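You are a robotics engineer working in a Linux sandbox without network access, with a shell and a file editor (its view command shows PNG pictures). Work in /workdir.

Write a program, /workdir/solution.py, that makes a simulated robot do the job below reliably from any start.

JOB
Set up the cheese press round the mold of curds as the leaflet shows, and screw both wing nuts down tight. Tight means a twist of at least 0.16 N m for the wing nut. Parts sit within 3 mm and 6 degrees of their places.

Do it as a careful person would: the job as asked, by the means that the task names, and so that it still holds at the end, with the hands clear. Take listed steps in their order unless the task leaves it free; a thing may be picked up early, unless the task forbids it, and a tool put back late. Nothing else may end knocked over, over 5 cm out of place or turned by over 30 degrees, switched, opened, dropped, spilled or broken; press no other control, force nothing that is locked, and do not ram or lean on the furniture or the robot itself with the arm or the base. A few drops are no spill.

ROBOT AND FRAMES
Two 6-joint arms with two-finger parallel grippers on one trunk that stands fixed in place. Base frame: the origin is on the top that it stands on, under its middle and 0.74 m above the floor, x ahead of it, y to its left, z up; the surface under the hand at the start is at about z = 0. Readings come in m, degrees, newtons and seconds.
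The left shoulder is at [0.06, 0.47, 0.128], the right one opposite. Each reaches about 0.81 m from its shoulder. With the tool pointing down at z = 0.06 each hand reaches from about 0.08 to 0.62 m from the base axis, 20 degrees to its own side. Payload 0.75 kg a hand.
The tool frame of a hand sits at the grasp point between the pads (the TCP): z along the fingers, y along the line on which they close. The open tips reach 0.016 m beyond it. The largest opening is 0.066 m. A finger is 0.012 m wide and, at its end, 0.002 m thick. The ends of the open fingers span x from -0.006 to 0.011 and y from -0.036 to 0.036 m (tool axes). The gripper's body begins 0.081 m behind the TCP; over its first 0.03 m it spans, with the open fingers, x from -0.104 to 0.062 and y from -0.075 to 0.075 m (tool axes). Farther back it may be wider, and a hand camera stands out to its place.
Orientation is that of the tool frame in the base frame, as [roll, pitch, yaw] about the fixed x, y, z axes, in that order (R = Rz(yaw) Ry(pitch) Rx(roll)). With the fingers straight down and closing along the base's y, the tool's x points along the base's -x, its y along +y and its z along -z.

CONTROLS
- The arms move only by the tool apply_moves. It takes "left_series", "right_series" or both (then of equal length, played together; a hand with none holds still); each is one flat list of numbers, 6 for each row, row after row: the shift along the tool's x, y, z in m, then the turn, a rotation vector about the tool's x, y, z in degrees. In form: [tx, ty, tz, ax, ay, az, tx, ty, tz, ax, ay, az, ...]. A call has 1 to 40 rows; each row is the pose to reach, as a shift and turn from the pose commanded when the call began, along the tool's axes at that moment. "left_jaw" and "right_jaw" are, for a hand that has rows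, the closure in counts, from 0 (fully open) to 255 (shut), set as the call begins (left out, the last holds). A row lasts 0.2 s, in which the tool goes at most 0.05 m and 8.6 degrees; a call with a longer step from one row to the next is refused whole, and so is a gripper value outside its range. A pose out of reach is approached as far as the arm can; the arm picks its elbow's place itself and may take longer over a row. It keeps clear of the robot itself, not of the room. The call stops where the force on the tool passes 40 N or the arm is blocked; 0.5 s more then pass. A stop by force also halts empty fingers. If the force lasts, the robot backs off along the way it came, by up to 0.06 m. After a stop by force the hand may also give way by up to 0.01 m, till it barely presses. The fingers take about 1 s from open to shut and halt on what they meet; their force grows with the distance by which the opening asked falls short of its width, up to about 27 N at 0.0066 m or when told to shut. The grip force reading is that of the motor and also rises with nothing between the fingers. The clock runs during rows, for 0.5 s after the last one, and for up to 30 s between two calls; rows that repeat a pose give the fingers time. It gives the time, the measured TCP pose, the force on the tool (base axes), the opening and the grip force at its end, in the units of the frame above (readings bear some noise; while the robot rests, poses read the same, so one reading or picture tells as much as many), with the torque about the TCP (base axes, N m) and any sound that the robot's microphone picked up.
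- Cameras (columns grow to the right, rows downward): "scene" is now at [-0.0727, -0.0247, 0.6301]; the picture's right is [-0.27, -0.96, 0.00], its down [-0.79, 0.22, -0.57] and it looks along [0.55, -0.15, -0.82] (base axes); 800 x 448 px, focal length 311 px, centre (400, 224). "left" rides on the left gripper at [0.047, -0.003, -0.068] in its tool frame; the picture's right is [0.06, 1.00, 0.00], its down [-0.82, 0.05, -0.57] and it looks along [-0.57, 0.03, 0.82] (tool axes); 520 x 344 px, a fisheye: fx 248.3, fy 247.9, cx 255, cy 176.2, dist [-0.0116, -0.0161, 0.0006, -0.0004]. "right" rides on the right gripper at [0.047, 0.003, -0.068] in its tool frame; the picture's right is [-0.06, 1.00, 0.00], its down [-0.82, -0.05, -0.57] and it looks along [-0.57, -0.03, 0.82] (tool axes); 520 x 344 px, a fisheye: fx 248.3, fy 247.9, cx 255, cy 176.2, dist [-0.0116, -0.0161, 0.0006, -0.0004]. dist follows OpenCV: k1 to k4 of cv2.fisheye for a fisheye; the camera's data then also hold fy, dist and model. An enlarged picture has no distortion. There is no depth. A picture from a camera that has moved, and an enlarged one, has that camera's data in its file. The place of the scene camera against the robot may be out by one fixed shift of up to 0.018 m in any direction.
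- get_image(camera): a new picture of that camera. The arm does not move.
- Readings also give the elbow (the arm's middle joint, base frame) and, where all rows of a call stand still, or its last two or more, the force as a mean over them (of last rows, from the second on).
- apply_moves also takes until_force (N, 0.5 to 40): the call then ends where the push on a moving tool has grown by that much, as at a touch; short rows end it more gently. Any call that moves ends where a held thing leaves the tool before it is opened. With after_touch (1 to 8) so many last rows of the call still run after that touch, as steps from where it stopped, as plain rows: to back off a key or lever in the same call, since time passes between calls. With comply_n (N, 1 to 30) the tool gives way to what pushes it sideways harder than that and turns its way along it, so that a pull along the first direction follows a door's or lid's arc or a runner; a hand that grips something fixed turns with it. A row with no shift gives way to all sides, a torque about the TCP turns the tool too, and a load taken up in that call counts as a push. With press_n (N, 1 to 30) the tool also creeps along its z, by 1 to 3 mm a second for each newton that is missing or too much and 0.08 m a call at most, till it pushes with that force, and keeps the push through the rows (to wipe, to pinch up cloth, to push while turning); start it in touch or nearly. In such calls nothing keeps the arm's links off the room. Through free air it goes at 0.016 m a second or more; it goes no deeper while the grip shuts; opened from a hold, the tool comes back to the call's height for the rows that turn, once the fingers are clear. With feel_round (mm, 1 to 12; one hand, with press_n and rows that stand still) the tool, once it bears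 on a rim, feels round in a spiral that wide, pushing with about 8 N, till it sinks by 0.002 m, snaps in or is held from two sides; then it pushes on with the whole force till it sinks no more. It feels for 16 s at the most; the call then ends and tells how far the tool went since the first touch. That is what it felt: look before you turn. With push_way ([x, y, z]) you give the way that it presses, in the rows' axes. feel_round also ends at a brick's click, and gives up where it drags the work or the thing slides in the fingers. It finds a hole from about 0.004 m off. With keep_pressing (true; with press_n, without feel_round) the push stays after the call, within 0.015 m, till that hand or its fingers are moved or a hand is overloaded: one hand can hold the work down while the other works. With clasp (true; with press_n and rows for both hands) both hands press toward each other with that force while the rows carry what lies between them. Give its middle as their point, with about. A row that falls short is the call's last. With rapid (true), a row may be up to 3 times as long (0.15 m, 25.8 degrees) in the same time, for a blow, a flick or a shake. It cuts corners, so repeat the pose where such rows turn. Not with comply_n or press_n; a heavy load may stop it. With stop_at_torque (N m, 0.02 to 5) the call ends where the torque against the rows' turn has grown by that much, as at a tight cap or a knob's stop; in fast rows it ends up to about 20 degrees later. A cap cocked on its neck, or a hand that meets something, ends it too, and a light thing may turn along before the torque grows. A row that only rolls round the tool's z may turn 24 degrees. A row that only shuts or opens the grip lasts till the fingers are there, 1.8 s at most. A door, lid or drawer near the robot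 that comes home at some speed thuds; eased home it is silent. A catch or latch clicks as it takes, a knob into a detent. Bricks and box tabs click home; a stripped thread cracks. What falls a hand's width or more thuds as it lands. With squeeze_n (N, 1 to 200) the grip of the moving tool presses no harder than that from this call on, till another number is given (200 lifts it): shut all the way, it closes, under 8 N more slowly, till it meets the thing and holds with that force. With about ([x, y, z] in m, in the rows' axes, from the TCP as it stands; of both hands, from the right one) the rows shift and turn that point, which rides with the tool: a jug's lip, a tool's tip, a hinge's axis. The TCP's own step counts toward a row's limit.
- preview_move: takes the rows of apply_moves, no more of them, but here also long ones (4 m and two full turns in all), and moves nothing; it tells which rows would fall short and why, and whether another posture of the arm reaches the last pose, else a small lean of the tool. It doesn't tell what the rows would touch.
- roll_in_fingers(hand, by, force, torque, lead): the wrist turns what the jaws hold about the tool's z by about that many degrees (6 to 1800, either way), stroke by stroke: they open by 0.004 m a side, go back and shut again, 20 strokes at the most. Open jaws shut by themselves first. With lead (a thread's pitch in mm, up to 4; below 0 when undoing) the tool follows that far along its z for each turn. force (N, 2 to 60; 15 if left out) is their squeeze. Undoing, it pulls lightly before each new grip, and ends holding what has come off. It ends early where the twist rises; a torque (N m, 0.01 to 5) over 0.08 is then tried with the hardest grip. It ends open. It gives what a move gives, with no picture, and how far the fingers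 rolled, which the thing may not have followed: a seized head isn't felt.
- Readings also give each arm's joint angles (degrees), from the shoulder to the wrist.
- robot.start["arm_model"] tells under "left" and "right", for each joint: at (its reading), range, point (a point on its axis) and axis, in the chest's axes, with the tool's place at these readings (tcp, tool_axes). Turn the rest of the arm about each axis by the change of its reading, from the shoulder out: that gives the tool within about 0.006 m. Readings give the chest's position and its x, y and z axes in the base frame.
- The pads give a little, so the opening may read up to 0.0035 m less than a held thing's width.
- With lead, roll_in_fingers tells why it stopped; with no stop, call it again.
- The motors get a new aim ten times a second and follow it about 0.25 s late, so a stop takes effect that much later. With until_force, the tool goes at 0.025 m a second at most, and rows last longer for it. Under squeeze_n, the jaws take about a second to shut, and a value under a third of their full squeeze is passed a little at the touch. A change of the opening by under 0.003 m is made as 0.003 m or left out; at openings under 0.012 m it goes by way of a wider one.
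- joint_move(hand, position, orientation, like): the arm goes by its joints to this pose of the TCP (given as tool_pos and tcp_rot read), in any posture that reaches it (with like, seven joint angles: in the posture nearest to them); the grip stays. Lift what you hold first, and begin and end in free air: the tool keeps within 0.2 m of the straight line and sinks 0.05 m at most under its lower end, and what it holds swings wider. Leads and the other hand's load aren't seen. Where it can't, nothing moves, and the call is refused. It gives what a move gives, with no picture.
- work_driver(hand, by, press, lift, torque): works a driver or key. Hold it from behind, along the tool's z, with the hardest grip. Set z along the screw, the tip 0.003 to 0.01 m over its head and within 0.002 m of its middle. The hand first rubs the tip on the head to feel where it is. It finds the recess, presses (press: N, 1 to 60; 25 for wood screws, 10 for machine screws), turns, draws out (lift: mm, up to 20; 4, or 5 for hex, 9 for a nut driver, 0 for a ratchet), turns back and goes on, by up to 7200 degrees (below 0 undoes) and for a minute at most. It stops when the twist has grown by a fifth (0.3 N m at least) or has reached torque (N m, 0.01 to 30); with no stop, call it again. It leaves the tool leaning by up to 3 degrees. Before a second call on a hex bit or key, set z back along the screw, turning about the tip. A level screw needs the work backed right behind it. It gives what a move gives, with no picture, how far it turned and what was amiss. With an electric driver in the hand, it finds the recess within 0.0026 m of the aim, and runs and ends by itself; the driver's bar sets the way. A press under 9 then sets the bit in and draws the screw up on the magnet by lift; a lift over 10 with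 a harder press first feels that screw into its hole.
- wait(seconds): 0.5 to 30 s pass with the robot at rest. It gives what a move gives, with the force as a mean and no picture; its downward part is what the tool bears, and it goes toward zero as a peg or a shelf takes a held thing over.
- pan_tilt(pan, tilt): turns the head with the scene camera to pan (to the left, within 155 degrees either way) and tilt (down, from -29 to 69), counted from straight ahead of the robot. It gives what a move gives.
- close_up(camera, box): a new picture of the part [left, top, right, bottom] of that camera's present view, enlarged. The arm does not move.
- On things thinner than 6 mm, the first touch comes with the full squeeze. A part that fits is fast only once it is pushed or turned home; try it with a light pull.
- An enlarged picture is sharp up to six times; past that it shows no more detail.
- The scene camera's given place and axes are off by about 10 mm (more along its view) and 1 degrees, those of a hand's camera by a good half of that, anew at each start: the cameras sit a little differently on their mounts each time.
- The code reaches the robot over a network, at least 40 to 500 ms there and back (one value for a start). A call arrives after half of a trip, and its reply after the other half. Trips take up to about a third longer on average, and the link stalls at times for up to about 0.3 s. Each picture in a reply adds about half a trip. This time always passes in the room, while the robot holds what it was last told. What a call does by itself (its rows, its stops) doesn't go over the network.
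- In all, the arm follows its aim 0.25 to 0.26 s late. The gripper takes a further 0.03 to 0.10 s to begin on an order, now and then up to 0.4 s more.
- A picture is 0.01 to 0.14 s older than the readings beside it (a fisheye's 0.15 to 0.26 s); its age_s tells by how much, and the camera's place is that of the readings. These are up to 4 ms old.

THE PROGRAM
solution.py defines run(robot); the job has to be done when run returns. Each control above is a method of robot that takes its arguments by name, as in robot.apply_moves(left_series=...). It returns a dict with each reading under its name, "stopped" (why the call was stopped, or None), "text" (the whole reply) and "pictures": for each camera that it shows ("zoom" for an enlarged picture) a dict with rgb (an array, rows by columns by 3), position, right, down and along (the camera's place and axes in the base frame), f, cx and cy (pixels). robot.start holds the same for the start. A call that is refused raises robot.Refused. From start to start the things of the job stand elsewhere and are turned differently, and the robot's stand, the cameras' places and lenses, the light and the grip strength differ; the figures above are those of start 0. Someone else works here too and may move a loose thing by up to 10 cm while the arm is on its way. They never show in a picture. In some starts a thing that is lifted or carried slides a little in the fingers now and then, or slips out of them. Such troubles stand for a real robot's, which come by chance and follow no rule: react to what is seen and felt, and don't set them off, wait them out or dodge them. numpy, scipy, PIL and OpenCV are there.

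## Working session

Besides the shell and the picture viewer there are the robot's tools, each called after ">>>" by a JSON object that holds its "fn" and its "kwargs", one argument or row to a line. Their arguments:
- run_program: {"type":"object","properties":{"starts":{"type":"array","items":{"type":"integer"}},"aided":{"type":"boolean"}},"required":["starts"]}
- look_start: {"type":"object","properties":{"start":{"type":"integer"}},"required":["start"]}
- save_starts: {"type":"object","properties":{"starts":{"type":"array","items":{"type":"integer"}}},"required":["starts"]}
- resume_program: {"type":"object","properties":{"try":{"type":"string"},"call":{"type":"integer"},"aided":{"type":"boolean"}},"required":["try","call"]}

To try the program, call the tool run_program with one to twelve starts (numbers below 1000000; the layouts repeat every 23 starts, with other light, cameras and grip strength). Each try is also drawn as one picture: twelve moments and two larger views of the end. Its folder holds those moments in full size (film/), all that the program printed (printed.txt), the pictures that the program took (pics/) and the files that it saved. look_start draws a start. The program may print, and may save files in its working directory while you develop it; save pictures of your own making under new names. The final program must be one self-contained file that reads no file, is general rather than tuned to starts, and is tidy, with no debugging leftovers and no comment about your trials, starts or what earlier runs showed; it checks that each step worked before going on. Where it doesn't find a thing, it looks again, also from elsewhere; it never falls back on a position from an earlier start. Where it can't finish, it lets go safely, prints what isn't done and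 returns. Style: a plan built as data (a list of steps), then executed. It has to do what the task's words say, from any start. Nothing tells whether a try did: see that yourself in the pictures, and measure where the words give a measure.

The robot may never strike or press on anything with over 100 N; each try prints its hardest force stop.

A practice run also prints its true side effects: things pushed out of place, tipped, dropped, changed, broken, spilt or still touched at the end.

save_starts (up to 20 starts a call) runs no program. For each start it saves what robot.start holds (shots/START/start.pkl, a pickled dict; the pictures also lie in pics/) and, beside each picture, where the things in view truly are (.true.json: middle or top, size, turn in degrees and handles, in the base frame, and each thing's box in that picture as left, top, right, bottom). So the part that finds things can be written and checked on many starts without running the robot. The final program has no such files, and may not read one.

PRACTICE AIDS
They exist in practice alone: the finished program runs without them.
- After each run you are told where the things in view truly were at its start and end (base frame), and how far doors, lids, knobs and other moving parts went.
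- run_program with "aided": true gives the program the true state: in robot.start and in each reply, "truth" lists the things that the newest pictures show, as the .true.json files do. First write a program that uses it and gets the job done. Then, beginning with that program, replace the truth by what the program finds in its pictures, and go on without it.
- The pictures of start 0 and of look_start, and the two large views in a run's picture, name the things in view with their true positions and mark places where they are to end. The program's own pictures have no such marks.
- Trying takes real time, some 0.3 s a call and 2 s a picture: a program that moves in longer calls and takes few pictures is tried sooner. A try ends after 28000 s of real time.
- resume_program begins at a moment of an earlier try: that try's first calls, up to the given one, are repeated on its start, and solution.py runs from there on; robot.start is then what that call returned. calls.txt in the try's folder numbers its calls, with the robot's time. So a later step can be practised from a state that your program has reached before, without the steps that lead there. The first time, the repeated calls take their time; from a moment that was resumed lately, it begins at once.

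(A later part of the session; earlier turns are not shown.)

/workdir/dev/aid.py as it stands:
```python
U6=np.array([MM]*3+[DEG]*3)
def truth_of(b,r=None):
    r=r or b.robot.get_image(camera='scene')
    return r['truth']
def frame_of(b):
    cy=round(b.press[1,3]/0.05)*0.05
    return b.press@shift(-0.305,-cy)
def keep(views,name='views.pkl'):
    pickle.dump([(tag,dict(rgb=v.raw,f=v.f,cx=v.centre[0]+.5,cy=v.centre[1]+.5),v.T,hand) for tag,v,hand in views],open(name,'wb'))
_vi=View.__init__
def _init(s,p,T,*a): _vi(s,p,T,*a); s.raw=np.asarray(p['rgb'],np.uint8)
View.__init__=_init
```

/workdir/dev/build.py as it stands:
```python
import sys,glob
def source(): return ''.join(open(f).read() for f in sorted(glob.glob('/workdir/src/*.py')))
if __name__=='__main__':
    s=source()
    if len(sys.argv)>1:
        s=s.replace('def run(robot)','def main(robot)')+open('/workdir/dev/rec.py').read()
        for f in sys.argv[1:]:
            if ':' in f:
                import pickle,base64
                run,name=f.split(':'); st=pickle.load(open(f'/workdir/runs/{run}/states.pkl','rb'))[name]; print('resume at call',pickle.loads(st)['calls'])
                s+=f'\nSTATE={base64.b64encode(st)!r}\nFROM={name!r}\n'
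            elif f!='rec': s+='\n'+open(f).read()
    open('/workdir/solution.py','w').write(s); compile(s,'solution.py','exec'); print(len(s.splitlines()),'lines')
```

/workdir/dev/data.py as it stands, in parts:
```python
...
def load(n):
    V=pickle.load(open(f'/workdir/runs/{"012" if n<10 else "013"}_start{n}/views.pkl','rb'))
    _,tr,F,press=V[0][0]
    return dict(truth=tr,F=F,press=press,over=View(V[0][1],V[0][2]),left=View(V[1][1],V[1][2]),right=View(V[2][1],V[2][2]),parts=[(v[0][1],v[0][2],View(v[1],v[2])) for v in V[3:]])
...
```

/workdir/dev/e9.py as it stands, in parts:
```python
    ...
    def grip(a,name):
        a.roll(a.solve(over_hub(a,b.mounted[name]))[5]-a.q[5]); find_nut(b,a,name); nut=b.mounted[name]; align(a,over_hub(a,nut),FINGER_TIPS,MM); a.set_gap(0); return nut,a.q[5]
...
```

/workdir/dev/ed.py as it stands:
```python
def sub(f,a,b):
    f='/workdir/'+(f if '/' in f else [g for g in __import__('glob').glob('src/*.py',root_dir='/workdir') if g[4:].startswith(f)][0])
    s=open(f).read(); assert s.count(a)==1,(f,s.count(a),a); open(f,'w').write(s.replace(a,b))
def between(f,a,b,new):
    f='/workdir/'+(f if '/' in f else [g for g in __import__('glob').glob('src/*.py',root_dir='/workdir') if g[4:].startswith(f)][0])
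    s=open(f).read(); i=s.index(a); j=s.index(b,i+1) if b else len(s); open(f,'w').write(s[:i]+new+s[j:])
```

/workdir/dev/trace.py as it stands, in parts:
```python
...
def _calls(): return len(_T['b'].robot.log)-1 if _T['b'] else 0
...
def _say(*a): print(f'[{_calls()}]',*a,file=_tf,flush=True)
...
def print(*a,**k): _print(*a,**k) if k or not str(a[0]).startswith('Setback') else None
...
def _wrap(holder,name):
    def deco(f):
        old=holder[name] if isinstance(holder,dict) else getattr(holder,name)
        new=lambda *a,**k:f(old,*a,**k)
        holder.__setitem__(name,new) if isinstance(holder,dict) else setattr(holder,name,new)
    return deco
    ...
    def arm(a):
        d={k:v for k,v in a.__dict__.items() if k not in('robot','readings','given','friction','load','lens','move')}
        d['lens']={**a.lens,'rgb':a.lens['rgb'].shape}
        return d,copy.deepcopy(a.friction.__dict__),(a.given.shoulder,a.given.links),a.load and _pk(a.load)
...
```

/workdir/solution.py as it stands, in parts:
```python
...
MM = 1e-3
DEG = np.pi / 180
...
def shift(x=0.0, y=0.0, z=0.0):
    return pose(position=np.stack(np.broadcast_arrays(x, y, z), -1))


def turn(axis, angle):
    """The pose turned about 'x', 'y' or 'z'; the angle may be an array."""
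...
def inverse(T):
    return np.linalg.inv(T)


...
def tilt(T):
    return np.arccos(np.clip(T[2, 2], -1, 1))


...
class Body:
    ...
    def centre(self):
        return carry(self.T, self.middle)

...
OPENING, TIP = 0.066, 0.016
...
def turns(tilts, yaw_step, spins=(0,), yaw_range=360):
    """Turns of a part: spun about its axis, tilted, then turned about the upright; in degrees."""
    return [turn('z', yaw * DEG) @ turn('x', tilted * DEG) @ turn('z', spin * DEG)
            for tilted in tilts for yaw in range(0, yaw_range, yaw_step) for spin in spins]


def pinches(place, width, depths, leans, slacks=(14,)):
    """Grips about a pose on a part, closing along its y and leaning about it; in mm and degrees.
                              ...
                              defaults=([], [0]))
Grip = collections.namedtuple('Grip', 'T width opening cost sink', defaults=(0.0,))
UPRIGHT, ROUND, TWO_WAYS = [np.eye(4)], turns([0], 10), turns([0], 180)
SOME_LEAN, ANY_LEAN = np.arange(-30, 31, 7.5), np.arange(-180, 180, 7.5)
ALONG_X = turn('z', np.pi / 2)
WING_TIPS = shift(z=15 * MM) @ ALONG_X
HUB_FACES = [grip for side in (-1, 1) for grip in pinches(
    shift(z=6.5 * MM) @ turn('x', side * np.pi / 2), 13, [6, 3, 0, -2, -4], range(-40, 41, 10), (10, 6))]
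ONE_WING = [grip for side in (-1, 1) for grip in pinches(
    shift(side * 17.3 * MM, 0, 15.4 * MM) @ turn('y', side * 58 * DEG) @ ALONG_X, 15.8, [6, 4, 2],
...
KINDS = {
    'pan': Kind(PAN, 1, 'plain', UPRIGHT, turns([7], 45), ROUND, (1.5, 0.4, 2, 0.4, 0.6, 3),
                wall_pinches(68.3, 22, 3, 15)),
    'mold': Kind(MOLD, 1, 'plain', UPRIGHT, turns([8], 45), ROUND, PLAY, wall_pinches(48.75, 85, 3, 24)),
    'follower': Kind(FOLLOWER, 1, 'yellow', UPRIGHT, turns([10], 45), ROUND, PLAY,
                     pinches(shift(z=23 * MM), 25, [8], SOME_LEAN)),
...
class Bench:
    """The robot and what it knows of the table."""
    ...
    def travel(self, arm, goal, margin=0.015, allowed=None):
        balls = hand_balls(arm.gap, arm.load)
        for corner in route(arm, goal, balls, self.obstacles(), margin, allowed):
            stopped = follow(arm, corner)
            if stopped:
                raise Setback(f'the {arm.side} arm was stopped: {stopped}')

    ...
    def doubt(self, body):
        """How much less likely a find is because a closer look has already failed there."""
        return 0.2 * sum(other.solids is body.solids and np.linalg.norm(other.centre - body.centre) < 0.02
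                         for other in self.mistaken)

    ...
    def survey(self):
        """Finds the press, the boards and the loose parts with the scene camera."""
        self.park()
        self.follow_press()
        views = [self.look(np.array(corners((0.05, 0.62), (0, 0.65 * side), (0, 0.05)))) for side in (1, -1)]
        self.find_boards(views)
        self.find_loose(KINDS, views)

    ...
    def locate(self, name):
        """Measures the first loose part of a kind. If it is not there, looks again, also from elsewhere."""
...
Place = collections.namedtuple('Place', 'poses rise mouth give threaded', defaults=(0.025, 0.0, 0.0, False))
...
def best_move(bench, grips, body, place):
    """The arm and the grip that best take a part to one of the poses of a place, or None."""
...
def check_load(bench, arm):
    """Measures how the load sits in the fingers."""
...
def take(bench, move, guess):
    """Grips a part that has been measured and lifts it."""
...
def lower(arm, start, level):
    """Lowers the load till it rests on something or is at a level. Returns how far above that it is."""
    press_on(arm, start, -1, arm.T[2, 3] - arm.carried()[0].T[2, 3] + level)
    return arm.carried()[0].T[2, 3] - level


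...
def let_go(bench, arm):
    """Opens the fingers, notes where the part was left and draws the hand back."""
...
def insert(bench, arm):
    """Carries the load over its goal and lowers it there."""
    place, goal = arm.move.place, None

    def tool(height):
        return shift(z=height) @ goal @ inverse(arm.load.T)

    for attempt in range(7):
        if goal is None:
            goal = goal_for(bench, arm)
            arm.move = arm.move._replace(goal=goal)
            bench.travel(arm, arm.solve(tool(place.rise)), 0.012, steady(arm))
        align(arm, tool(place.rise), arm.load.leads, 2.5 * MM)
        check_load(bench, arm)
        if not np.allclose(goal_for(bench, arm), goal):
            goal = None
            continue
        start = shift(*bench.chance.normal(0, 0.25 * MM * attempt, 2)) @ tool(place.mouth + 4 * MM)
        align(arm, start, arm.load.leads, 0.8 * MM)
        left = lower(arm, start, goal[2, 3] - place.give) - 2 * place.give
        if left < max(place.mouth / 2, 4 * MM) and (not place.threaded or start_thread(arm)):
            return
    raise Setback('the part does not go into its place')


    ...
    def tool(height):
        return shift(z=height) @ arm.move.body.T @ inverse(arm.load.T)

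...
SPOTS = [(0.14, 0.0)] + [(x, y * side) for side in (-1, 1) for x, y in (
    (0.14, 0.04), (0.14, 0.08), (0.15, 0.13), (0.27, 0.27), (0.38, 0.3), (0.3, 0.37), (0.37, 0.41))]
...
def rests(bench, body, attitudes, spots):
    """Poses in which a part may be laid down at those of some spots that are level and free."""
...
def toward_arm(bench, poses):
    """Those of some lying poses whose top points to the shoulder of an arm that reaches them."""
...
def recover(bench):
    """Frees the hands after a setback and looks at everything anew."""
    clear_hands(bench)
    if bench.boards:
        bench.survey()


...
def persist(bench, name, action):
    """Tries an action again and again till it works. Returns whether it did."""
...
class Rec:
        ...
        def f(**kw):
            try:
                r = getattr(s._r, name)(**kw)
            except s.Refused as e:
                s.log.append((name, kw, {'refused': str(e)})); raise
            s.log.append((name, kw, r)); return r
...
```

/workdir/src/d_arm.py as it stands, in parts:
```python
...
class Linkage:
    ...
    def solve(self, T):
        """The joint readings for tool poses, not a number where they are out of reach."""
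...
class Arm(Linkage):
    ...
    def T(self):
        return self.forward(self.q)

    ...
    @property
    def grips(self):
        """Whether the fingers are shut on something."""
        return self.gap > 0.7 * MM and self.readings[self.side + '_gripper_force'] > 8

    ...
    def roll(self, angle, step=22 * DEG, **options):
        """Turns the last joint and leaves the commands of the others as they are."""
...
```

```bash
cd /workdir; grep -A2 "G:wing" runs/031*/trace.txt | grep "held nut" | sed 's/.*trace.txt-//' | cut -c1-110 | head -24; python3 - <<'E'
import pickle,numpy as np
for s,side,rng in ((7,'right',(407,411)),(7,'left',(553,557)),(7,'left',(576,580)),(7,'left',(601,608)),(7,'left',(648,653)),(1,'right',(355,360)),(19,'right',(419,424)),(12,'right',(392,397))):
    L=pickle.load(open(f'/workdir/runs/031_start{s}/log.pkl','rb')); print(s)
    for i in range(*rng):
        n,k,r=L[i]
        if n=='close_up': continue
        p=np.array(r[side+'_tool_pos']); t=sorted([t for t in r.get('truth') or [] if 'nut' in t['name']],key=lambda t:np.linalg.norm(t['centre']-p))[:1]
        print('  ',i,k.get(side+'_jaw',''),len(k[side+'_series'])//6,p,r[side+'_ft_force'],r[side+'_finger_gap'],[(t['centre'],t['yaw'],t['tilt']) for t in t],(r['stopped'] or '')[8:17])
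E
```

```text
[354]   held nut 0.84 [ 0.2  0.4 -1.1  0.4  1.4  0.9] gap 14.5 err [-0.5  -1.43  0.95]
[356]   held nut 0.80 [ 0.4  0.  -1.  -0.3  0.7  0.7] gap 14.5 err [-1.08  1.03  1.67]
[410]   held nut 0.80 [ 2.  -0.4 -2.1 -1.8 -3.6 -0.6] gap 14.5 err [-0.49 -0.05  0.77]
[413]   held nut 0.85 [0.1 0.2 0.6 3.  0.3 2.3] gap 14.5 err [ 1.32 -1.21  0.78]
[492]   held nut 0.78 [ 0.   0.   0.1 -0.8  0.3 -1.5] gap 14.5 err [-0.08  0.03 -0.06]
[494]   held nut 0.79 [ 0.4 -0.3  0.4 -1.3 -1.2 -0.7] gap 14.5 err [-0.65  1.53 -0.43]
[404]   held nut 0.80 [-1.5  0.4  0.3  2.3  4.2  2.2] gap 14.6 err [-0.85 -0.27 -0.38]
[406]   held nut 0.79 [-1.2 -0.2  1.2 -0.2  2.6  0.3] gap 14.6 err [ 0.44  0.5  -1.15]
[389]   held nut 0.84 [ 1.8 -0.2 -2.8 -1.7  0.6 -0.1] gap 14.4 err [-0.08 -2.37  1.76]
[392]   held nut 0.86 [ 0.3 -0.2 -1.  -1.2  0.5 -4.6] gap 14.0 err [-0.8  -3.68  3.41]
[410]   held nut 0.78 [-0.4 -1.   0.1 -2.5  2.3 -1.6] gap 14.4 err [-0.34  0.15  0.72]
[412]   held nut 0.81 [ 0.6  0.2 -0.4  1.9 -3.3  1.1] gap 14.4 err [-0.41 -0.44  0.27]
[579]   held nut 0.83 [ 0.8 -0.1 -3.   1.9  2.3 -0.4] gap 14.4 err [1.19 3.22 1.5 ]
[581]   held nut 0.81 [ 0.   0.1 -0.   0.2  0.2  0.3] gap 14.4 err [0.3  1.93 2.44]
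[408]   held nut 0.85 [ 0.8  0.2 -1.9 -1.5  1.7 -0.1] gap 14.4 err [-1.56 -2.41  0.42]
[410]   held nut 0.82 [ 0.9 -0.1 -1.1 -1.5  0.5 -3.4] gap 14.4 err [-1.01 -2.2   2.59]
[495]   held nut 0.86 [ 0.6  1.6 -2.7  2.   2.1  2.2] gap 14.4 err [0.46 3.24 1.02]
[498]   held nut 0.86 [ 0.2  0.2 -0.5  1.2  0.2  2.3] gap 14.0 err [1.28 2.33 2.74]
[488]   held nut 0.72 [-0.1 -0.4 -0.5 -2.2  0.3 -0.6] gap 14.6 err [ 0.04 -0.56 -0.72]
[490]   held nut 0.77 [ 0.6 -0.8 -1.5 -3.9 -0.6 -1.3] gap 14.6 err [-0.69 -0.55  0.35]
[571]   held nut 0.77 [-0.3 -0.1 -1.8  0.6  3.4 -2.1] gap 14.3 err [-0.72 -0.75  1.04]
[575]   held nut 0.76 [ 0.3  0.   0.3 -0.1 -2.   0.5] gap 14.3 err [-0.24 -0.52  1.46]
[422]   held nut 0.83 [ 0.6 -1.7 -1.4 -0.9  0.2 -1.8] gap 14.4 err [-0.85 -0.24  0.48]
[441]   held nut 0.80 [ 0.9 -0.  -3.5  1.7  3.5 -1.3] gap 14.7 err [-3.42 -0.52  1.94]
7
   407  6 [ 0.2076 -0.3943  0.037 ] [0.2, 1.0, 3.0] 0.0253 [([0.206, -0.38, 0.019], -79.0, 90)] 
   409 255 3 [ 0.2081 -0.3949  0.0368] [0.6, 1.6, 2.6] 0.0141 [([0.207, -0.38, 0.019], -77.0, 90)] 
   410  8 [ 0.2076 -0.3944  0.0472] [1.1, 1.2, 0.3] 0.0 [([0.201, -0.367, 0.018], 16.0, 90)] in row 3 
7
   553  2 [ 0.1599 -0.0396  0.0203] [1.0, -5.4, -2.3] 0.025 [([0.156, -0.05, 0.009], 86.0, 90)] 
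   555 255 3 [ 0.16   -0.0397  0.0207] [1.8, -7.4, -0.4] 0.0144 [([0.156, -0.05, 0.009], 87.0, 90)] 
   556  8 [ 0.1589 -0.0396  0.047 ] [0.8, -4.2, 0.8] 0.0 [([0.159, -0.045, 0.009], 87.0, 90)] in row 5 
7
   576  2 [ 0.1619 -0.0377  0.0191] [2.4, -10.9, -1.3] 0.025 [([0.159, -0.045, 0.009], 87.0, 90)] 
   578 255 3 [ 0.1609 -0.0384  0.0197] [1.1, -7.0, -0.5] 0.0144 [([0.159, -0.045, 0.009], 88.0, 90)] 
   579  8 [ 0.1605 -0.0377  0.0547] [0.9, -4.4, 1.5] 0.0 [([0.184, -0.081, 0.009], -148.0, 90)] in row 7 
7
   601  2 [ 0.1586 -0.094   0.0252] [0.6, -10.4, -2.9] 0.025 [([0.184, -0.081, 0.009], -148.0, 90)] 
   603 255 3 [ 0.1589 -0.0935  0.0253] [0.9, -9.2, 0.4] 0.0144 [([0.185, -0.081, 0.009], -148.0, 90)] 
   604  8 [ 0.1592 -0.0921  0.0627] [0.3, -1.5, -3.4] 0.0144 [([0.184, -0.079, 0.046], -149.0, 90)] 
   606  6 [ 0.1603 -0.04    0.1984] [0.1, -4.0, -0.8] 0.0144 [([0.184, -0.026, 0.181], -145.0, 91)] 
   607  11 [0.2326 0.0722 0.2502] [-0.3, 1.7, -0.6] 0.0 [([0.305, -0.05, 0.201], -68.0, 0)] in row 5 
7
   649  13 [0.3091 0.3656 0.0504] [-3.8, 1.6, 0.4] 0.0144 [([0.3, 0.382, 0.046], 101.0, 27)] 
   651  4 [0.307  0.3651 0.0309] [4.7, -1.0, -2.1] 0.0144 [([0.298, 0.382, 0.026], 102.0, 31)] 
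   652  2 [0.3059 0.3645 0.0274] [0.6, -0.1, 2.4] 0.0 [([0.294, 0.403, 0.022], 138.0, 2)] in row 2 
1
   355  13 [ 0.3436 -0.398   0.0575] [-5.2, -1.7, 0.5] 0.0145 [([0.355, -0.418, 0.047], -44.0, 30)] 
   357  4 [ 0.3432 -0.3979  0.0368] [1.5, 0.5, 2.2] 0.0145 [([0.355, -0.418, 0.027], -43.0, 30)] 
   358  2 [ 0.3427 -0.398   0.0335] [0.8, 1.1, 3.1] 0.0143 [([0.354, -0.418, 0.024], -44.0, 31)] 
   359  2 [ 0.3439 -0.3969  0.0305] [0.8, 0.6, 0.3] 0.0 [([0.398, -0.435, 0.018], -121.0, 126)] in row 2 
19
   420 255 3 [ 0.2257 -0.2205  0.0368] [0.2, 1.2, 2.3] 0.0144 [([0.233, -0.205, 0.019], -88.0, 90)] 
   421  8 [ 0.2257 -0.2203  0.0761] [0.6, 0.2, -3.9] 0.0144 [([0.232, -0.205, 0.058], -88.0, 90)] 
   423  7 [ 0.2266 -0.2234  0.0758] [0.9, 0.4, -3.0] 0.0 [([0.218, -0.206, 0.019], -36.0, 90)] in row 1 
12
   393  4 [ 0.3024 -0.377   0.0437] [1.2, 0.4, 1.7] 0.014 [([0.295, -0.357, 0.025], -107.0, 30)] 
   394  2 [ 0.302  -0.3775  0.0418] [-0.1, -2.5, 5.4] 0.014 [([0.295, -0.357, 0.024], -108.0, 31)] 
   395  2 [ 0.3019 -0.3769  0.0373] [-0.4, -0.1, 1.5] 0.0101 [([0.291, -0.356, 0.026], -86.0, 49)] 
   396  1 [ 0.3019 -0.3769  0.0372] [-0.6, 0.4, 0.6] 0.0101 [([0.291, -0.356, 0.026], -86.0, 49)] 
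```

```bash
cd /workdir/dev; python3 - <<'E'
from ed import *
sub('c_zkinds',"Grip = collections.namedtuple('Grip', 'T width opening cost sink', defaults=(0.0,))",
"# A grip has: the tool's pose on the part, the part's width there, the fingers' opening beforehand, its cost,\n# how far the finger tips may press on what is under the part, and how far above its rest the part is let go.\nGrip = collections.namedtuple('Grip', 'T width opening cost sink hover', defaults=(0.0, 0.0))")
sub('c_zkinds',"ONE_WING = [grip for side","ONE_WING = [grip._replace(hover=3.5 * MM) for side")
sub('i_handle',"    place, goal = arm.move.place, None\n","    place, hover, goal = arm.move.place, arm.move.grip.hover, None\n")
sub('i_handle',"tool(place.mouth + 4 * MM)","tool(place.mouth + hover + 4 * MM)")
sub('i_handle',"lower(arm, start, goal[2, 3] - place.give)","lower(arm, start, goal[2, 3] + hover - place.give)")
E
cat > e13.py <<'E'
def one_wing(depths,off):
    return [grip._replace(hover=3.5*MM) for side in (-1, 1) for grip in pinches(shift(side * (17.3+.85*off) * MM, 0, (15.4+.53*off) * MM) @ turn('y', side * 58 * DEG) @ ALONG_X, 15.8, depths,
        [face + lean for face in (-90, 90) for lean in range(-40, 41, 10)], (9,))]
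SQ=[200]
@_wrap(Arm,'set_gap')
def _(old,s,gap):
    s.roll(0.0,squeeze_n=SQ[0],**{s.side + '_jaw': int(round(255 * (1 - np.clip(gap / OPENING, 0, 1))))}); s.friction.doubt[:, 0, 0] += (0.3 * DEG) ** 2
def main(robot):
    b=Bench(robot); persist(b,'cal',b.calibrate); persist(b,'sv',b.survey); kind=KINDS['nut']
    b.loose['nut'].sort(key=lambda n:-n.centre[0]); rng=np.random.default_rng(int(abs(b.arms[0].offsets[0])*1e6)); out=[]; last=None; n=0
    spots=[s for s in SPOTS if s[1]<-.03]
    while _calls()<860:
        try:
            SQ[0]=200; body=b.locate('nut',shift(.3,-.37,.01)); up=tilt(body.T)<20*DEG
            if last: out.append(last+f't{tilt(body.T)/DEG:.0f}'); _say('RESULT',out[-1]); last=None
            b.failed_grips=[]; move=None; P=toward_arm(b,rests(b,body,turns([90,-90],15),spots)); P=P[rng.random(len(P))<.6]
            if not up:
                for _ in range(3):
                    sq,d,off=rng.choice([200,14]),rng.choice([4,8]),rng.choice([-2,1]); name=f'W sq{sq} d{d} o{off}'
                    move=best_move(b,one_wing([d],off),body,Place(rests(b,body,turns(kind.settling,15),spots)))
                    if move: break
            if not move: name='lay'; sq=200; move=best_move(b,pinches(WING_TIPS, 42, [7, 5, 3], ANY_LEAN, (14, 8)) + HUB_FACES,body,Place(P))
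            if not move: b.loose['nut'].reverse(); b.survey() if rng.random()<.3 else 0; continue
            last=f"{name} r{np.arcsin(body.T[2,0])/DEG:.0f} lean {np.arccos(-(move.body.T@move.grip.T)[2,2])/DEG:.0f}/{np.arccos(-(move.goal@move.grip.T)[2,2])/DEG:.0f} "
            SQ[0]=int(sq); last+='take '; take(b,move,body); a=move.arm; last+=f"g{a.gap/MM:.1f} "; n+=1
            if name!='lay' and n%3:
                b.travel(a,a.solve(shift(z=.025)@move.goal@inverse(a.load.T)),.012); robot.wait(seconds=3); check_load(b,a); last+=f"back g{a.gap/MM:.1f} "
                a.move=a.move._replace(place=Place(rests(b,body,turns([90,-90],15),spots)))
            else: last+='stand '
            insert(b,a); last+=f"g{a.gap/MM:.1f} "; let_go(b,a)
        except Setback as e:
            if last: last+='!!'+'.'.join(f.name for f in traceback.extract_tb(e.__traceback__)[1:] if f.name!='_')+':'+str(e).replace('; the commanded pose is now the measured one','')[-22:]+' '
            for _ in range(3):
                try: recover(b); b.loose['nut'].sort(key=lambda n:-n.centre[0]); break
                except Setback: pass
    print(sum('!!' not in o for o in out if o[0]=='W'),'of',sum(o[0]=='W' for o in out))
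E
sed -i "s/    def grips(self):/    def grips(self):/" ../src/d_arm.py; cd ..; python3 dev/build.py dev/aid.py dev/trace.py dev/e13.py; python3 -c "
import ast;ast.parse(open('/workdir/solution.py').read())"; grep -E "held (pan|mold|foll|push|bar|coll)" runs/031_start7/trace.txt | cut -c1-100
```

```text
2052 lines
[76]   held pan 0.51 [ 2.  -0.1  1.4  0.1  1.1  0.3] gap 1.9 err [ 1.86 -0.78 -1.15]
[81]   held pan 0.61 [ 2.1  0.1 -0.6  0.3  0.2  0.2] gap 1.9 err [-0.45  0.41  0.13]
[109]   held mold 0.81 [ 0.9  0.6  0.9  0.6 -0.  -0.6] gap 3.5 err [ 0.56 -0.63  0.17]
[112]   held mold 0.68 [-0.7 -0.5  0.9 -0.1  0.4  0.3] gap 2.9 err [-0.77  0.42  1.03]
[142]   held follower 0.89 [ 0.9 -0.2  0.2  0.  -1.1 -0.1] gap 24.3 err [ 0.65 -0.38  0.57]
[147]   held follower 0.90 [-0.1 -0.1  0.3 -0.2 -0.1 -0.1] gap 24.3 err [ 0.33 -0.43 -0.37]
[184]   held pusher 0.78 [ 0.5 -1.2 -0.3 -0.7 -0.5  0.7] gap 40.6 err [0.35 0.03 0.8 ]
[189]   held pusher 0.78 [-0.  -0.   0.1  0.   0.1  0. ] gap 40.6 err [-0.39 -0.76 -0.16]
[224]   held pusher 0.78 [ 1.1 -1.  -0.3 -2.4 -2.  -0.3] gap 40.6 err [-0.43  0.43 -0.22]
[226]   held pusher 0.85 [-0. -0.  0. -0. -0. -0.] gap 40.6 err [ 0.09 -0.2   0.36]
[258]   held bar 0.93 [-0.2  0.3 -0.5  0.4  0.1  0.2] gap 35.2 err [ 0.09 -0.63  0.05]
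[265]   held bar 0.95 [-0.1  0.1 -0.3  0.2  0.1  0. ] gap 35.2 err [0.06 0.26 0.12]
[304]   held collar 0.80 [-0.7  0.  -0.4 -1.7  3.9  0.1] gap 20.8 err [ 0.69 -0.08  0.58]
[308]   held collar 0.80 [-0.3  0.5  0.4  1.6  0.4 -0.2] gap 20.8 err [ 0.04 -0.18 -0.2 ]
[342]   held collar 0.80 [-0.9  0.4 -0.5  0.4  4.2  0.2] gap 20.2 err [ 0.15 -0.08  0.18]
[344]   held collar 0.73 [ 1.2  0.6 -0.3  2.3 -4.3 -0. ] gap 20.2 err [0.19 0.33 0.69]
[370]   held collar 0.87 [ 0.3 -0.  -1.1  0.1 -0.1  0. ] gap 20.5 err [-0.7  -0.15  0.7 ]
[373]   held collar 0.83 [-1.3  0.1  0.3  0.5  4.   0. ] gap 19.8 err [ 0.49 -0.11  0.29]
```

>>> {"fn": "run_program", "kwargs": {
  "starts": [1,4,6,7,12,13,15,19,30,33],
  "aided": true
}}

```text
start 1: the program ran to its end; ended at 2740 s after 862 calls; force stops 0; side effects: none; picture: runs/032_start1/film.png
truly, at the start (base frame, m): drip pan middle [0.24, 0.305, 0.021], turned -57.0 degrees; cheese mold middle [0.414, 0.319, 0.053], turned -171.0 degrees; follower disc middle [0.333, -0.329, 0.026], turned 0.0 degrees; pusher block middle [0.308, -0.492, 0.035], turned -75.0 degrees; cross bar middle [0.453, -0.395, 0.02], turned 103.0 degrees; thrust collar middle [0.205, -0.224, 0.017], turned 9.0 degrees; thrust collar middle [0.16, -0.369, 0.007], turned -20.0 degrees; wing nut middle [0.215, -0.349, 0.019], turned 166.0 degrees; wing nut middle [0.225, -0.482, 0.019], turned -23.0 degrees; blue peg board middle [0.358, -0.363, 0.009], turned -91.0 degrees; blue cutting board middle [0.341, 0.292, 0.005], turned -93.0 degrees; cheese press base middle [0.305, -0.05, 0.095], turned -90.0 degrees
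truly, at the end (base frame, m): drip pan middle [0.24, 0.305, 0.021], turned -57.0 degrees; cheese mold middle [0.414, 0.319, 0.053], turned -171.0 degrees; follower disc middle [0.325, -0.397, 0.026], turned -1.0 degrees; pusher block middle [0.308, -0.492, 0.035], turned -75.0 degrees; cross bar middle [0.453, -0.395, 0.02], turned 103.0 degrees; thrust collar middle [0.205, -0.224, 0.017], turned 9.0 degrees; thrust collar middle [0.16, -0.369, 0.007], turned -20.0 degrees; wing nut middle [0.142, -0.139, 0.011], turned -147.0 degrees; wing nut middle [0.119, -0.049, 0.011], turned 115.0 degrees; blue peg board middle [0.358, -0.363, 0.009], turned -91.0 degrees; blue cutting board middle [0.341, 0.292, 0.005], turned -93.0 degrees
3 of 6
cpu 1270

start 4: the program ran to its end; ended at 541 s after 228 calls; force stops 0; side effects: cp nut0 is still touched; picture: runs/032_start4/film.png
truly, at the start (base frame, m): drip pan middle [0.183, 0.321, 0.021], turned 6.0 degrees; cheese mold middle [0.473, 0.351, 0.053], turned 65.0 degrees; follower disc middle [0.358, -0.229, 0.026], turned 158.0 degrees; pusher block middle [0.396, -0.43, 0.035], turned 18.0 degrees; cross bar middle [0.455, -0.305, 0.02], turned -90.0 degrees; thrust collar middle [0.251, -0.257, 0.017], turned 81.0 degrees; thrust collar middle [0.17, -0.269, 0.007], turned 28.0 degrees; wing nut middle [0.223, -0.354, 0.019], turned -161.0 degrees; wing nut middle [0.249, -0.44, 0.019], turned -141.0 degrees; cheese press base middle [0.305, 0.0, 0.095], turned -90.0 degrees; blue peg board middle [0.355, -0.305, 0.009], turned -90.0 degrees; cheese press leaflet middle [0.645, 0.0, 0.133], turned -90.0 degrees; blue cutting board middle [0.32, 0.346, 0.005], turned -100.0 degrees
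truly, at the end (base frame, m): drip pan middle [0.183, 0.321, 0.021], turned 6.0 degrees; cheese mold middle [0.473, 0.351, 0.053], turned 65.0 degrees; follower disc middle [0.358, -0.229, 0.026], turned 158.0 degrees; pusher block middle [0.396, -0.43, 0.035], turned 18.0 degrees; cross bar middle [0.455, -0.305, 0.02], turned -90.0 degrees; thrust collar middle [0.251, -0.257, 0.017], turned 81.0 degrees; thrust collar middle [0.17, -0.269, 0.007], turned 28.0 degrees; wing nut middle [0.301, -0.371, 0.043], turned -54.0 degrees; wing nut middle [0.148, -0.131, 0.009], turned 4.0 degrees; blue peg board middle [0.355, -0.305, 0.009], turned -90.0 degrees; blue cutting board middle [0.32, 0.346, 0.005], turned -100.0 degrees; cheese press base middle [0.305, 0.0, 0.095], turned -90.0 degrees
Traceback (most recent call last):
  File "solution.py", line 2046, in main
    insert(b,a); last+=f"g{a.gap/MM:.1f} "; let_go(b,a)
    ~~~~~~^^^^^
  File "solution.py", line 1578, in insert
    if not np.allclose(goal_for(bench, arm), goal):
                       ~~~~~~~~^^^^^^^^^^^^
  File "solution.py", line 1560, in goal_for
    raise Setback('the part sits too crookedly in the fingers')
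<run_path>.Setback: the part sits too crookedly in the fingers

During handling of the above exception, another exception occurred:

Traceback (most recent call last):
  File "solution.py", line 1870, in run
    main(rec)
    ~~~~^^^^^
  File "solution.py", line 2050, in main
    try: recover(b); b.loose['nut'].sort(key=lambda n:-n.centre[0]); break
         ~~~~~~~^^^
  File "solution.py", line 1815, in recover
    clear_hands(bench)
    ~~~~~~~~~~~^^^^^^^
  File "solution.py", line 1806, in clear_hands
    put_back(bench, arm)
    ~~~~~~~~^^^^^^^^^^^^
  File "solution.py", line 1603, in put_back
    press_on(arm, origin, -1, origin[2, 3] - MM)
    ~~~~~~~~^^^^^^^^^^^^^^^^^^^^^^^^^^^^^^^^^^^^
  File "solution.py", line 1515, in press_on
    stopped = arm.send(arm.solve(np.array([target] * 2)), free=False)
  File "solution.py", line 673, in send
    stopped = self.command(self.rows(aims), **options)
  File "solution.py", line 639, in command
    self.readings = self.robot.apply_moves(**{self.side + '_series': np.ravel(rows).tolist()}, **options)
                    ~~~~~~~~~~~~~~~~~~~~~~^^^^^^^^^^^^^^^^^^^^^^^^^^^^^^^^^^^^^^^^^^^^^^^^^^^^^^^^^^^^^^^
  File "solution.py", line 1854, in f
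    r = getattr(s._r, name)(**kw)
Refused: row 1 steps farther than a row can; nothing moved

cpu 131

start 6: the program ran to its end; ended at 2255 s after 866 calls; force stops 0; side effects: none; picture: runs/032_start6/film.png
truly, at the start (base frame, m): drip pan middle [0.181, 0.232, 0.021], turned 117.0 degrees; cheese mold middle [0.415, 0.24, 0.053], turned -14.0 degrees; follower disc middle [0.339, -0.28, 0.026], turned -167.0 degrees; pusher block middle [0.355, -0.495, 0.035], turned -44.0 degrees; cross bar middle [0.465, -0.312, 0.02], turned -110.0 degrees; thrust collar middle [0.254, -0.3, 0.017], turned 170.0 degrees; thrust collar middle [0.247, -0.486, 0.017], turned -91.0 degrees; wing nut middle [0.174, -0.227, 0.009], turned -36.0 degrees; wing nut middle [0.161, -0.329, 0.009], turned -83.0 degrees; blue peg board middle [0.363, -0.363, 0.009], turned -91.0 degrees; blue cutting board middle [0.35, 0.236, 0.005], turned -89.0 degrees; cheese press base middle [0.305, -0.05, 0.095], turned -90.0 degrees
truly, at the end (base frame, m): drip pan middle [0.181, 0.232, 0.021], turned 117.0 degrees; cheese mold middle [0.415, 0.24, 0.053], turned -14.0 degrees; follower disc middle [0.339, -0.28, 0.026], turned -167.0 degrees; pusher block middle [0.355, -0.495, 0.035], turned -44.0 degrees; cross bar middle [0.465, -0.312, 0.02], turned -110.0 degrees; thrust collar middle [0.254, -0.3, 0.017], turned 170.0 degrees; thrust collar middle [0.247, -0.486, 0.017], turned -91.0 degrees; wing nut middle [0.136, -0.122, 0.011], turned 60.0 degrees; wing nut middle [0.132, -0.378, 0.011], turned -80.0 degrees; blue peg board middle [0.363, -0.363, 0.009], turned -91.0 degrees; blue cutting board middle [0.35, 0.236, 0.005], turned -89.0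 degrees
5 of 13
cpu 955

start 7: the program ran to its end; ended at 479 s after 230 calls; force stops 0; side effects: cp nut1 is still touched; picture: runs/032_start7/film.png
truly, at the start (base frame, m): drip pan middle [0.24, 0.402, 0.021], turned -7.0 degrees; cheese mold middle [0.409, 0.419, 0.053], turned -47.0 degrees; follower disc middle [0.311, -0.199, 0.026], turned 162.0 degrees; pusher block middle [0.41, -0.358, 0.035], turned -136.0 degrees; cross bar middle [0.469, -0.179, 0.02], turned 102.0 degrees; thrust collar middle [0.226, -0.218, 0.017], turned 85.0 degrees; thrust collar middle [0.277, -0.303, 0.017], turned 36.0 degrees; wing nut middle [0.207, -0.382, 0.019], turned -79.0 degrees; wing nut middle [0.163, -0.313, 0.009], turned 32.0 degrees; cheese press base middle [0.305, 0.05, 0.095], turned -90.0 degrees; blue peg board middle [0.355, -0.255, 0.009], turned -90.0 degrees; cheese press leaflet middle [0.644, 0.055, 0.133], turned -90.0 degrees; blue cutting board middle [0.332, 0.373, 0.005], turned -96.0 degrees
truly, at the end (base frame, m): drip pan middle [0.24, 0.402, 0.021], turned -7.0 degrees; cheese mold middle [0.409, 0.419, 0.053], turned -47.0 degrees; follower disc middle [0.311, -0.199, 0.026], turned 162.0 degrees; pusher block middle [0.41, -0.358, 0.035], turned -136.0 degrees; cross bar middle [0.469, -0.179, 0.02], turned 102.0 degrees; thrust collar middle [0.226, -0.218, 0.017], turned 85.0 degrees; thrust collar middle [0.277, -0.303, 0.017], turned 36.0 degrees; wing nut middle [0.141, -0.032, 0.009], turned 104.0 degrees; wing nut middle [0.151, -0.116, 0.032], turned -179.0 degrees; cheese press base middle [0.305, 0.05, 0.095], turned -90.0 degrees; blue peg board middle [0.355, -0.255, 0.009], turned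 -90.0 degrees; blue cutting board middle [0.332, 0.373, 0.005], turned -96.0 degrees
Traceback (most recent call last):
  File "solution.py", line 2046, in main
    insert(b,a); last+=f"g{a.gap/MM:.1f} "; let_go(b,a)
    ~~~~~~^^^^^
  File "solution.py", line 1578, in insert
    if not np.allclose(goal_for(bench, arm), goal):
                       ~~~~~~~~^^^^^^^^^^^^
  File "solution.py", line 1560, in goal_for
    raise Setback('the part sits too crookedly in the fingers')
<run_path>.Setback: the part sits too crookedly in the fingers

During handling of the above exception, another exception occurred:

Traceback (most recent call last):
  File "solution.py", line 1870, in run
    main(rec)
    ~~~~^^^^^
  File "solution.py", line 2050, in main
    try: recover(b); b.loose['nut'].sort(key=lambda n:-n.centre[0]); break
         ~~~~~~~^^^
  File "solution.py", line 1815, in recover
    clear_hands(bench)
    ~~~~~~~~~~~^^^^^^^
  File "solution.py", line 1806, in clear_hands
    put_back(bench, arm)
    ~~~~~~~~^^^^^^^^^^^^
  File "solution.py", line 1603, in put_back
    press_on(arm, origin, -1, origin[2, 3] - MM)
    ~~~~~~~~^^^^^^^^^^^^^^^^^^^^^^^^^^^^^^^^^^^^
  File "solution.py", line 1515, in press_on
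    stopped = arm.send(arm.solve(np.array([target] * 2)), free=False)
  File "solution.py", line 673, in send
    stopped = self.command(self.rows(aims), **options)
  File "solution.py", line 639, in command
    self.readings = self.robot.apply_moves(**{self.side + '_series': np.ravel(rows).tolist()}, **options)
                    ~~~~~~~~~~~~~~~~~~~~~~^^^^^^^^^^^^^^^^^^^^^^^^^^^^^^^^^^^^^^^^^^^^^^^^^^^^^^^^^^^^^^^
  File "solution.py", line 1854, in f
    r = getattr(s._r, name)(**kw)
Refused: row 1 steps farther than a row can; nothing moved

cpu 132

start 12: the program ran to its end; ended at 1284 s after 560 calls; force stops 0; side effects: cp nut0 is still touched; picture: runs/032_start12/film.png
truly, at the start (base frame, m): drip pan middle [0.214, 0.316, 0.021], turned 141.0 degrees; cheese mold middle [0.468, 0.365, 0.053], turned 21.0 degrees; follower disc middle [0.307, -0.393, 0.026], turned -87.0 degrees; pusher block middle [0.329, -0.279, 0.035], turned -54.0 degrees; cross bar middle [0.431, -0.383, 0.02], turned 70.0 degrees; thrust collar middle [0.29, -0.105, 0.012], turned -125.0 degrees; thrust collar middle [0.177, -0.403, 0.007], turned -29.0 degrees; wing nut middle [0.14, -0.335, 0.009], turned 86.0 degrees; wing nut middle [0.222, -0.163, 0.019], turned -43.0 degrees; blue peg board middle [0.355, -0.255, 0.009], turned -90.0 degrees; blue cutting board middle [0.347, 0.347, 0.005], turned -89.0 degrees
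truly, at the end (base frame, m): drip pan middle [0.214, 0.316, 0.021], turned 141.0 degrees; cheese mold middle [0.468, 0.365, 0.053], turned 21.0 degrees; follower disc middle [0.307, -0.393, 0.026], turned -87.0 degrees; pusher block middle [0.329, -0.279, 0.035], turned -54.0 degrees; cross bar middle [0.431, -0.383, 0.02], turned 70.0 degrees; thrust collar middle [0.289, -0.105, 0.012], turned -124.0 degrees; thrust collar middle [0.177, -0.403, 0.007], turned -29.0 degrees; wing nut middle [0.265, -0.26, 0.046], turned -152.0 degrees; wing nut middle [0.135, -0.072, 0.009], turned 145.0 degrees; blue peg board middle [0.355, -0.255, 0.009], turned -90.0 degrees; cheese press base middle [0.305, 0.05, 0.095], turned -90.0 degrees; blue cutting board middle [0.347, 0.347, 0.005], turned -89.0 degrees
Traceback (most recent call last):
  File "solution.py", line 2046, in main
    insert(b,a); last+=f"g{a.gap/MM:.1f} "; let_go(b,a)
    ~~~~~~^^^^^
  File "solution.py", line 1573, in insert
    goal = goal_for(bench, arm)
  File "solution.py", line 1560, in goal_for
    raise Setback('the part sits too crookedly in the fingers')
<run_path>.Setback: the part sits too crookedly in the fingers

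During handling of the above exception, another exception occurred:

Traceback (most recent call last):
  File "solution.py", line 1870, in run
    main(rec)
    ~~~~^^^^^
  File "solution.py", line 2050, in main
    try: recover(b); b.loose['nut'].sort(key=lambda n:-n.centre[0]); break
         ~~~~~~~^^^
  File "solution.py", line 1815, in recover
    clear_hands(bench)
    ~~~~~~~~~~~^^^^^^^
  File "solution.py", line 1806, in clear_hands
    put_back(bench, arm)
    ~~~~~~~~^^^^^^^^^^^^
  File "solution.py", line 1603, in put_back
    press_on(arm, origin, -1, origin[2, 3] - MM)
    ~~~~~~~~^^^^^^^^^^^^^^^^^^^^^^^^^^^^^^^^^^^^
  File "solution.py", line 1515, in press_on
    stopped = arm.send(arm.solve(np.array([target] * 2)), free=False)
  File "solution.py", line 673, in send
    stopped = self.command(self.rows(aims), **options)
  File "solution.py", line 639, in command
    self.readings = self.robot.apply_moves(**{self.side + '_series': np.ravel(rows).tolist()}, **options)
                    ~~~~~~~~~~~~~~~~~~~~~~^^^^^^^^^^^^^^^^^^^^^^^^^^^^^^^^^^^^^^^^^^^^^^^^^^^^^^^^^^^^^^^
  File "solution.py", line 1854, in f
    r = getattr(s._r, name)(**kw)
Refused: row 1 steps farther than a row can; nothing moved

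cpu 376

start 13: the program ran to its end; ended at 2178 s after 863 calls; force stops 0; side effects: none; picture: runs/032_start13/film.png
truly, at the start (base frame, m): drip pan middle [0.243, 0.184, 0.021], turned -101.0 degrees; cheese mold middle [0.452, 0.306, 0.053], turned 84.0 degrees; follower disc middle [0.34, -0.29, 0.026], turned -90.0 degrees; pusher block middle [0.367, -0.378, 0.035], turned -139.0 degrees; cross bar middle [0.506, -0.293, 0.02], turned 94.0 degrees; thrust collar middle [0.284, -0.437, 0.017], turned 57.0 degrees; thrust collar middle [0.16, -0.243, 0.007], turned 60.0 degrees; wing nut middle [0.177, -0.322, 0.009], turned 89.0 degrees; wing nut middle [0.231, -0.412, 0.019], turned 81.0 degrees; blue peg board middle [0.355, -0.355, 0.009], turned -90.0 degrees; blue cutting board middle [0.31, 0.254, 0.005], turned -89.0 degrees; cheese press base middle [0.305, -0.05, 0.095], turned -90.0 degrees
truly, at the end (base frame, m): drip pan middle [0.243, 0.184, 0.021], turned -101.0 degrees; cheese mold middle [0.452, 0.306, 0.053], turned 84.0 degrees; follower disc middle [0.34, -0.29, 0.026], turned -90.0 degrees; pusher block middle [0.367, -0.378, 0.035], turned -139.0 degrees; cross bar middle [0.506, -0.293, 0.02], turned 94.0 degrees; thrust collar middle [0.284, -0.437, 0.017], turned 57.0 degrees; thrust collar middle [0.16, -0.243, 0.007], turned 60.0 degrees; wing nut middle [0.148, -0.135, 0.011], turned 48.0 degrees; wing nut middle [0.313, -0.376, 0.021], turned 99.0 degrees; blue peg board middle [0.355, -0.355, 0.009], turned -90.0 degrees; blue cutting board middle [0.31, 0.254, 0.005], turned -89.0 degrees
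6 of 10
cpu 808

start 15: the program ran to its end; ended at 922 s after 438 calls; force stops 0; side effects: cp nut0 is still touched; picture: runs/032_start15/film.png
truly, at the start (base frame, m): drip pan middle [0.21, 0.279, 0.021], turned 83.0 degrees; cheese mold middle [0.407, 0.313, 0.053], turned 72.0 degrees; follower disc middle [0.334, -0.277, 0.026], turned -108.0 degrees; pusher block middle [0.399, -0.419, 0.035], turned -121.0 degrees; cross bar middle [0.455, -0.303, 0.02], turned -86.0 degrees; thrust collar middle [0.149, -0.237, 0.007], turned -165.0 degrees; thrust collar middle [0.211, -0.431, 0.017], turned -4.0 degrees; wing nut middle [0.243, -0.309, 0.019], turned -90.0 degrees; wing nut middle [0.283, -0.402, 0.019], turned -86.0 degrees; blue peg board middle [0.355, -0.309, 0.009], turned -86.0 degrees; blue cutting board middle [0.366, 0.35, 0.005], turned -90.0 degrees
truly, at the end (base frame, m): drip pan middle [0.21, 0.279, 0.021], turned 83.0 degrees; cheese mold middle [0.407, 0.313, 0.053], turned 72.0 degrees; follower disc middle [0.334, -0.277, 0.026], turned -108.0 degrees; pusher block middle [0.399, -0.419, 0.035], turned -121.0 degrees; cross bar middle [0.455, -0.303, 0.02], turned -86.0 degrees; thrust collar middle [0.149, -0.237, 0.007], turned -165.0 degrees; thrust collar middle [0.211, -0.432, 0.017], turned -4.0 degrees; wing nut middle [0.309, -0.355, 0.046], turned 27.0 degrees; wing nut middle [0.164, -0.121, 0.009], turned -123.0 degrees; blue peg board middle [0.355, -0.309, 0.009], turned -86.0 degrees; cheese press base middle [0.305, 0.0, 0.095], turned -90.0 degrees; blue cutting board middle [0.366, 0.35, 0.005], turned -90.0 degrees
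Traceback (most recent call last):
  File "solution.py", line 1870, in run
    main(rec)
    ~~~~^^^^^
  File "solution.py", line 2046, in main
    insert(b,a); last+=f"g{a.gap/MM:.1f} "; let_go(b,a)
    ~~~~~~^^^^^
  File "solution.py", line 1575, in insert
    bench.travel(arm, arm.solve(tool(place.rise)), 0.012, steady(arm))
    ~~~~~~~~~~~~^^^^^^^^^^^^^^^^^^^^^^^^^^^^^^^^^^^^^^^^^^^^^^^^^^^^^^
  File "solution.py", line 1156, in travel
    stopped = follow(arm, corner)
  File "solution.py", line 785, in follow
    stopped = arm.send(part, **options)
  File "solution.py", line 673, in send
    stopped = self.command(self.rows(aims), **options)
  File "solution.py", line 639, in command
    self.readings = self.robot.apply_moves(**{self.side + '_series': np.ravel(rows).tolist()}, **options)
                    ~~~~~~~~~~~~~~~~~~~~~~^^^^^^^^^^^^^^^^^^^^^^^^^^^^^^^^^^^^^^^^^^^^^^^^^^^^^^^^^^^^^^^
  File "solution.py", line 1854, in f
    r = getattr(s._r, name)(**kw)
Refused: row 1 steps farther than a row can; nothing moved

cpu 258

start 19: the program ran to its end; ended at 2026 s after 865 calls; force stops 0; side effects: none; picture: runs/032_start19/film.png
truly, at the start (base frame, m): drip pan middle [0.196, 0.29, 0.021], turned 19.0 degrees; cheese mold middle [0.456, 0.393, 0.053], turned 167.0 degrees; follower disc middle [0.328, -0.192, 0.026], turned -88.0 degrees; pusher block middle [0.271, -0.426, 0.021], turned 173.0 degrees; cross bar middle [0.445, -0.253, 0.02], turned -88.0 degrees; thrust collar middle [0.194, -0.284, 0.017], turned 31.0 degrees; thrust collar middle [0.185, -0.368, 0.017], turned 73.0 degrees; wing nut middle [0.238, -0.409, 0.012], turned 114.0 degrees; wing nut middle [0.232, -0.204, 0.019], turned -91.0 degrees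; blue peg board middle [0.345, -0.256, 0.009], turned -88.0 degrees; blue cutting board middle [0.343, 0.333, 0.005], turned -90.0 degrees
truly, at the end (base frame, m): drip pan middle [0.196, 0.29, 0.021], turned 19.0 degrees; cheese mold middle [0.456, 0.393, 0.053], turned 167.0 degrees; follower disc middle [0.328, -0.192, 0.026], turned -88.0 degrees; pusher block middle [0.271, -0.427, 0.021], turned 173.0 degrees; cross bar middle [0.445, -0.253, 0.02], turned -88.0 degrees; thrust collar middle [0.194, -0.284, 0.017], turned 31.0 degrees; thrust collar middle [0.185, -0.368, 0.017], turned 73.0 degrees; wing nut middle [0.389, -0.303, 0.019], turned -61.0 degrees; wing nut middle [0.145, -0.076, 0.009], turned -27.0 degrees; blue cutting board middle [0.343, 0.333, 0.005], turned -90.0 degrees; blue peg board middle [0.345, -0.256, 0.009], turned -88.0 degrees
14 of 20
cpu 510

start 30: the program ran to its end; ended at 1921 s after 864 calls; force stops 0; side effects: none; picture: runs/032_start30/film.png
truly, at the start (base frame, m): drip pan middle [0.24, 0.402, 0.021], turned -7.0 degrees; cheese mold middle [0.41, 0.418, 0.053], turned -47.0 degrees; follower disc middle [0.311, -0.199, 0.026], turned 162.0 degrees; pusher block middle [0.41, -0.358, 0.035], turned -136.0 degrees; cross bar middle [0.469, -0.179, 0.02], turned 102.0 degrees; thrust collar middle [0.226, -0.218, 0.017], turned 85.0 degrees; thrust collar middle [0.277, -0.303, 0.017], turned 36.0 degrees; wing nut middle [0.207, -0.382, 0.019], turned -79.0 degrees; wing nut middle [0.163, -0.313, 0.009], turned 32.0 degrees; cheese press base middle [0.305, 0.05, 0.095], turned -90.0 degrees; blue peg board middle [0.355, -0.255, 0.009], turned -90.0 degrees; cheese press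 leaflet middle [0.644, 0.055, 0.133], turned -90.0 degrees; blue cutting board middle [0.332, 0.373, 0.005], turned -96.0 degrees
truly, at the end (base frame, m): drip pan middle [0.24, 0.402, 0.021], turned -7.0 degrees; cheese mold middle [0.41, 0.418, 0.053], turned -47.0 degrees; follower disc middle [0.311, -0.199, 0.026], turned 162.0 degrees; pusher block middle [0.41, -0.358, 0.035], turned -136.0 degrees; cross bar middle [0.469, -0.179, 0.02], turned 102.0 degrees; thrust collar middle [0.226, -0.218, 0.017], turned 85.0 degrees; thrust collar middle [0.277, -0.303, 0.017], turned 36.0 degrees; wing nut middle [0.137, -0.147, 0.011], turned 177.0 degrees; wing nut middle [0.135, -0.045, 0.011], turned 127.0 degrees; cheese press base middle [0.305, 0.05, 0.095], turned -90.0 degrees; blue peg board middle [0.355, -0.255, 0.009], turned -90.0 degrees; blue cutting board middle [0.332, 0.373, 0.005], turned -96.0 degrees
10 of 18
cpu 505

start 33: the program ran to its end; ended at 999 s after 406 calls; force stops 0; side effects: cp nut1 is still touched; picture: runs/032_start33/film.png
truly, at the start (base frame, m): drip pan middle [0.19, 0.308, 0.021], turned 153.0 degrees; cheese mold middle [0.363, 0.295, 0.053], turned -109.0 degrees; follower disc middle [0.427, -0.256, 0.026], turned -171.0 degrees; pusher block middle [0.395, -0.436, 0.035], turned -23.0 degrees; cross bar middle [0.46, -0.37, 0.02], turned 0.0 degrees; thrust collar middle [0.242, -0.35, 0.017], turned 15.0 degrees; thrust collar middle [0.146, -0.203, 0.007], turned 47.0 degrees; wing nut middle [0.174, -0.313, 0.009], turned 92.0 degrees; wing nut middle [0.173, -0.385, 0.009], turned -137.0 degrees; blue peg board middle [0.354, -0.322, 0.009], turned -88.0 degrees;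 blue cutting board middle [0.354, 0.329, 0.005], turned -91.0 degrees
truly, at the end (base frame, m): drip pan middle [0.19, 0.308, 0.021], turned 153.0 degrees; cheese mold middle [0.363, 0.295, 0.053], turned -109.0 degrees; follower disc middle [0.427, -0.256, 0.026], turned -171.0 degrees; pusher block middle [0.395, -0.436, 0.035], turned -23.0 degrees; cross bar middle [0.46, -0.37, 0.02], turned 0.0 degrees; thrust collar middle [0.242, -0.35, 0.017], turned 15.0 degrees; thrust collar middle [0.146, -0.203, 0.007], turned 47.0 degrees; wing nut middle [0.28, -0.397, 0.021], turned -65.0 degrees; wing nut middle [0.126, -0.101, 0.039], turned -176.0 degrees; cheese press base middle [0.305, 0.0, 0.095], turned -90.0 degrees; blue peg board middle [0.354, -0.322, 0.009], turned -88.0 degrees; blue cutting board middle [0.354, 0.329, 0.005], turned -91.0 degrees
Traceback (most recent call last):
  File "solution.py", line 1870, in run
    main(rec)
    ~~~~^^^^^
  File "solution.py", line 2046, in main
    insert(b,a); last+=f"g{a.gap/MM:.1f} "; let_go(b,a)
    ~~~~~~^^^^^
  File "solution.py", line 1575, in insert
    bench.travel(arm, arm.solve(tool(place.rise)), 0.012, steady(arm))
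    ~~~~~~~~~~~~^^^^^^^^^^^^^^^^^^^^^^^^^^^^^^^^^^^^^^^^^^^^^^^^^^^^^^
  File "solution.py", line 1156, in travel
    stopped = follow(arm, corner)
  File "solution.py", line 785, in follow
    stopped = arm.send(part, **options)
  File "solution.py", line 673, in send
    stopped = self.command(self.rows(aims), **options)
  File "solution.py", line 639, in command
    self.readings = self.robot.apply_moves(**{self.side + '_series': np.ravel(rows).tolist()}, **options)
                    ~~~~~~~~~~~~~~~~~~~~~~^^^^^^^^^^^^^^^^^^^^^^^^^^^^^^^^^^^^^^^^^^^^^^^^^^^^^^^^^^^^^^^
  File "solution.py", line 1854, in f
    r = getattr(s._r, name)(**kw)
Refused: row 1 steps farther than a row can; nothing moved

cpu 293
```

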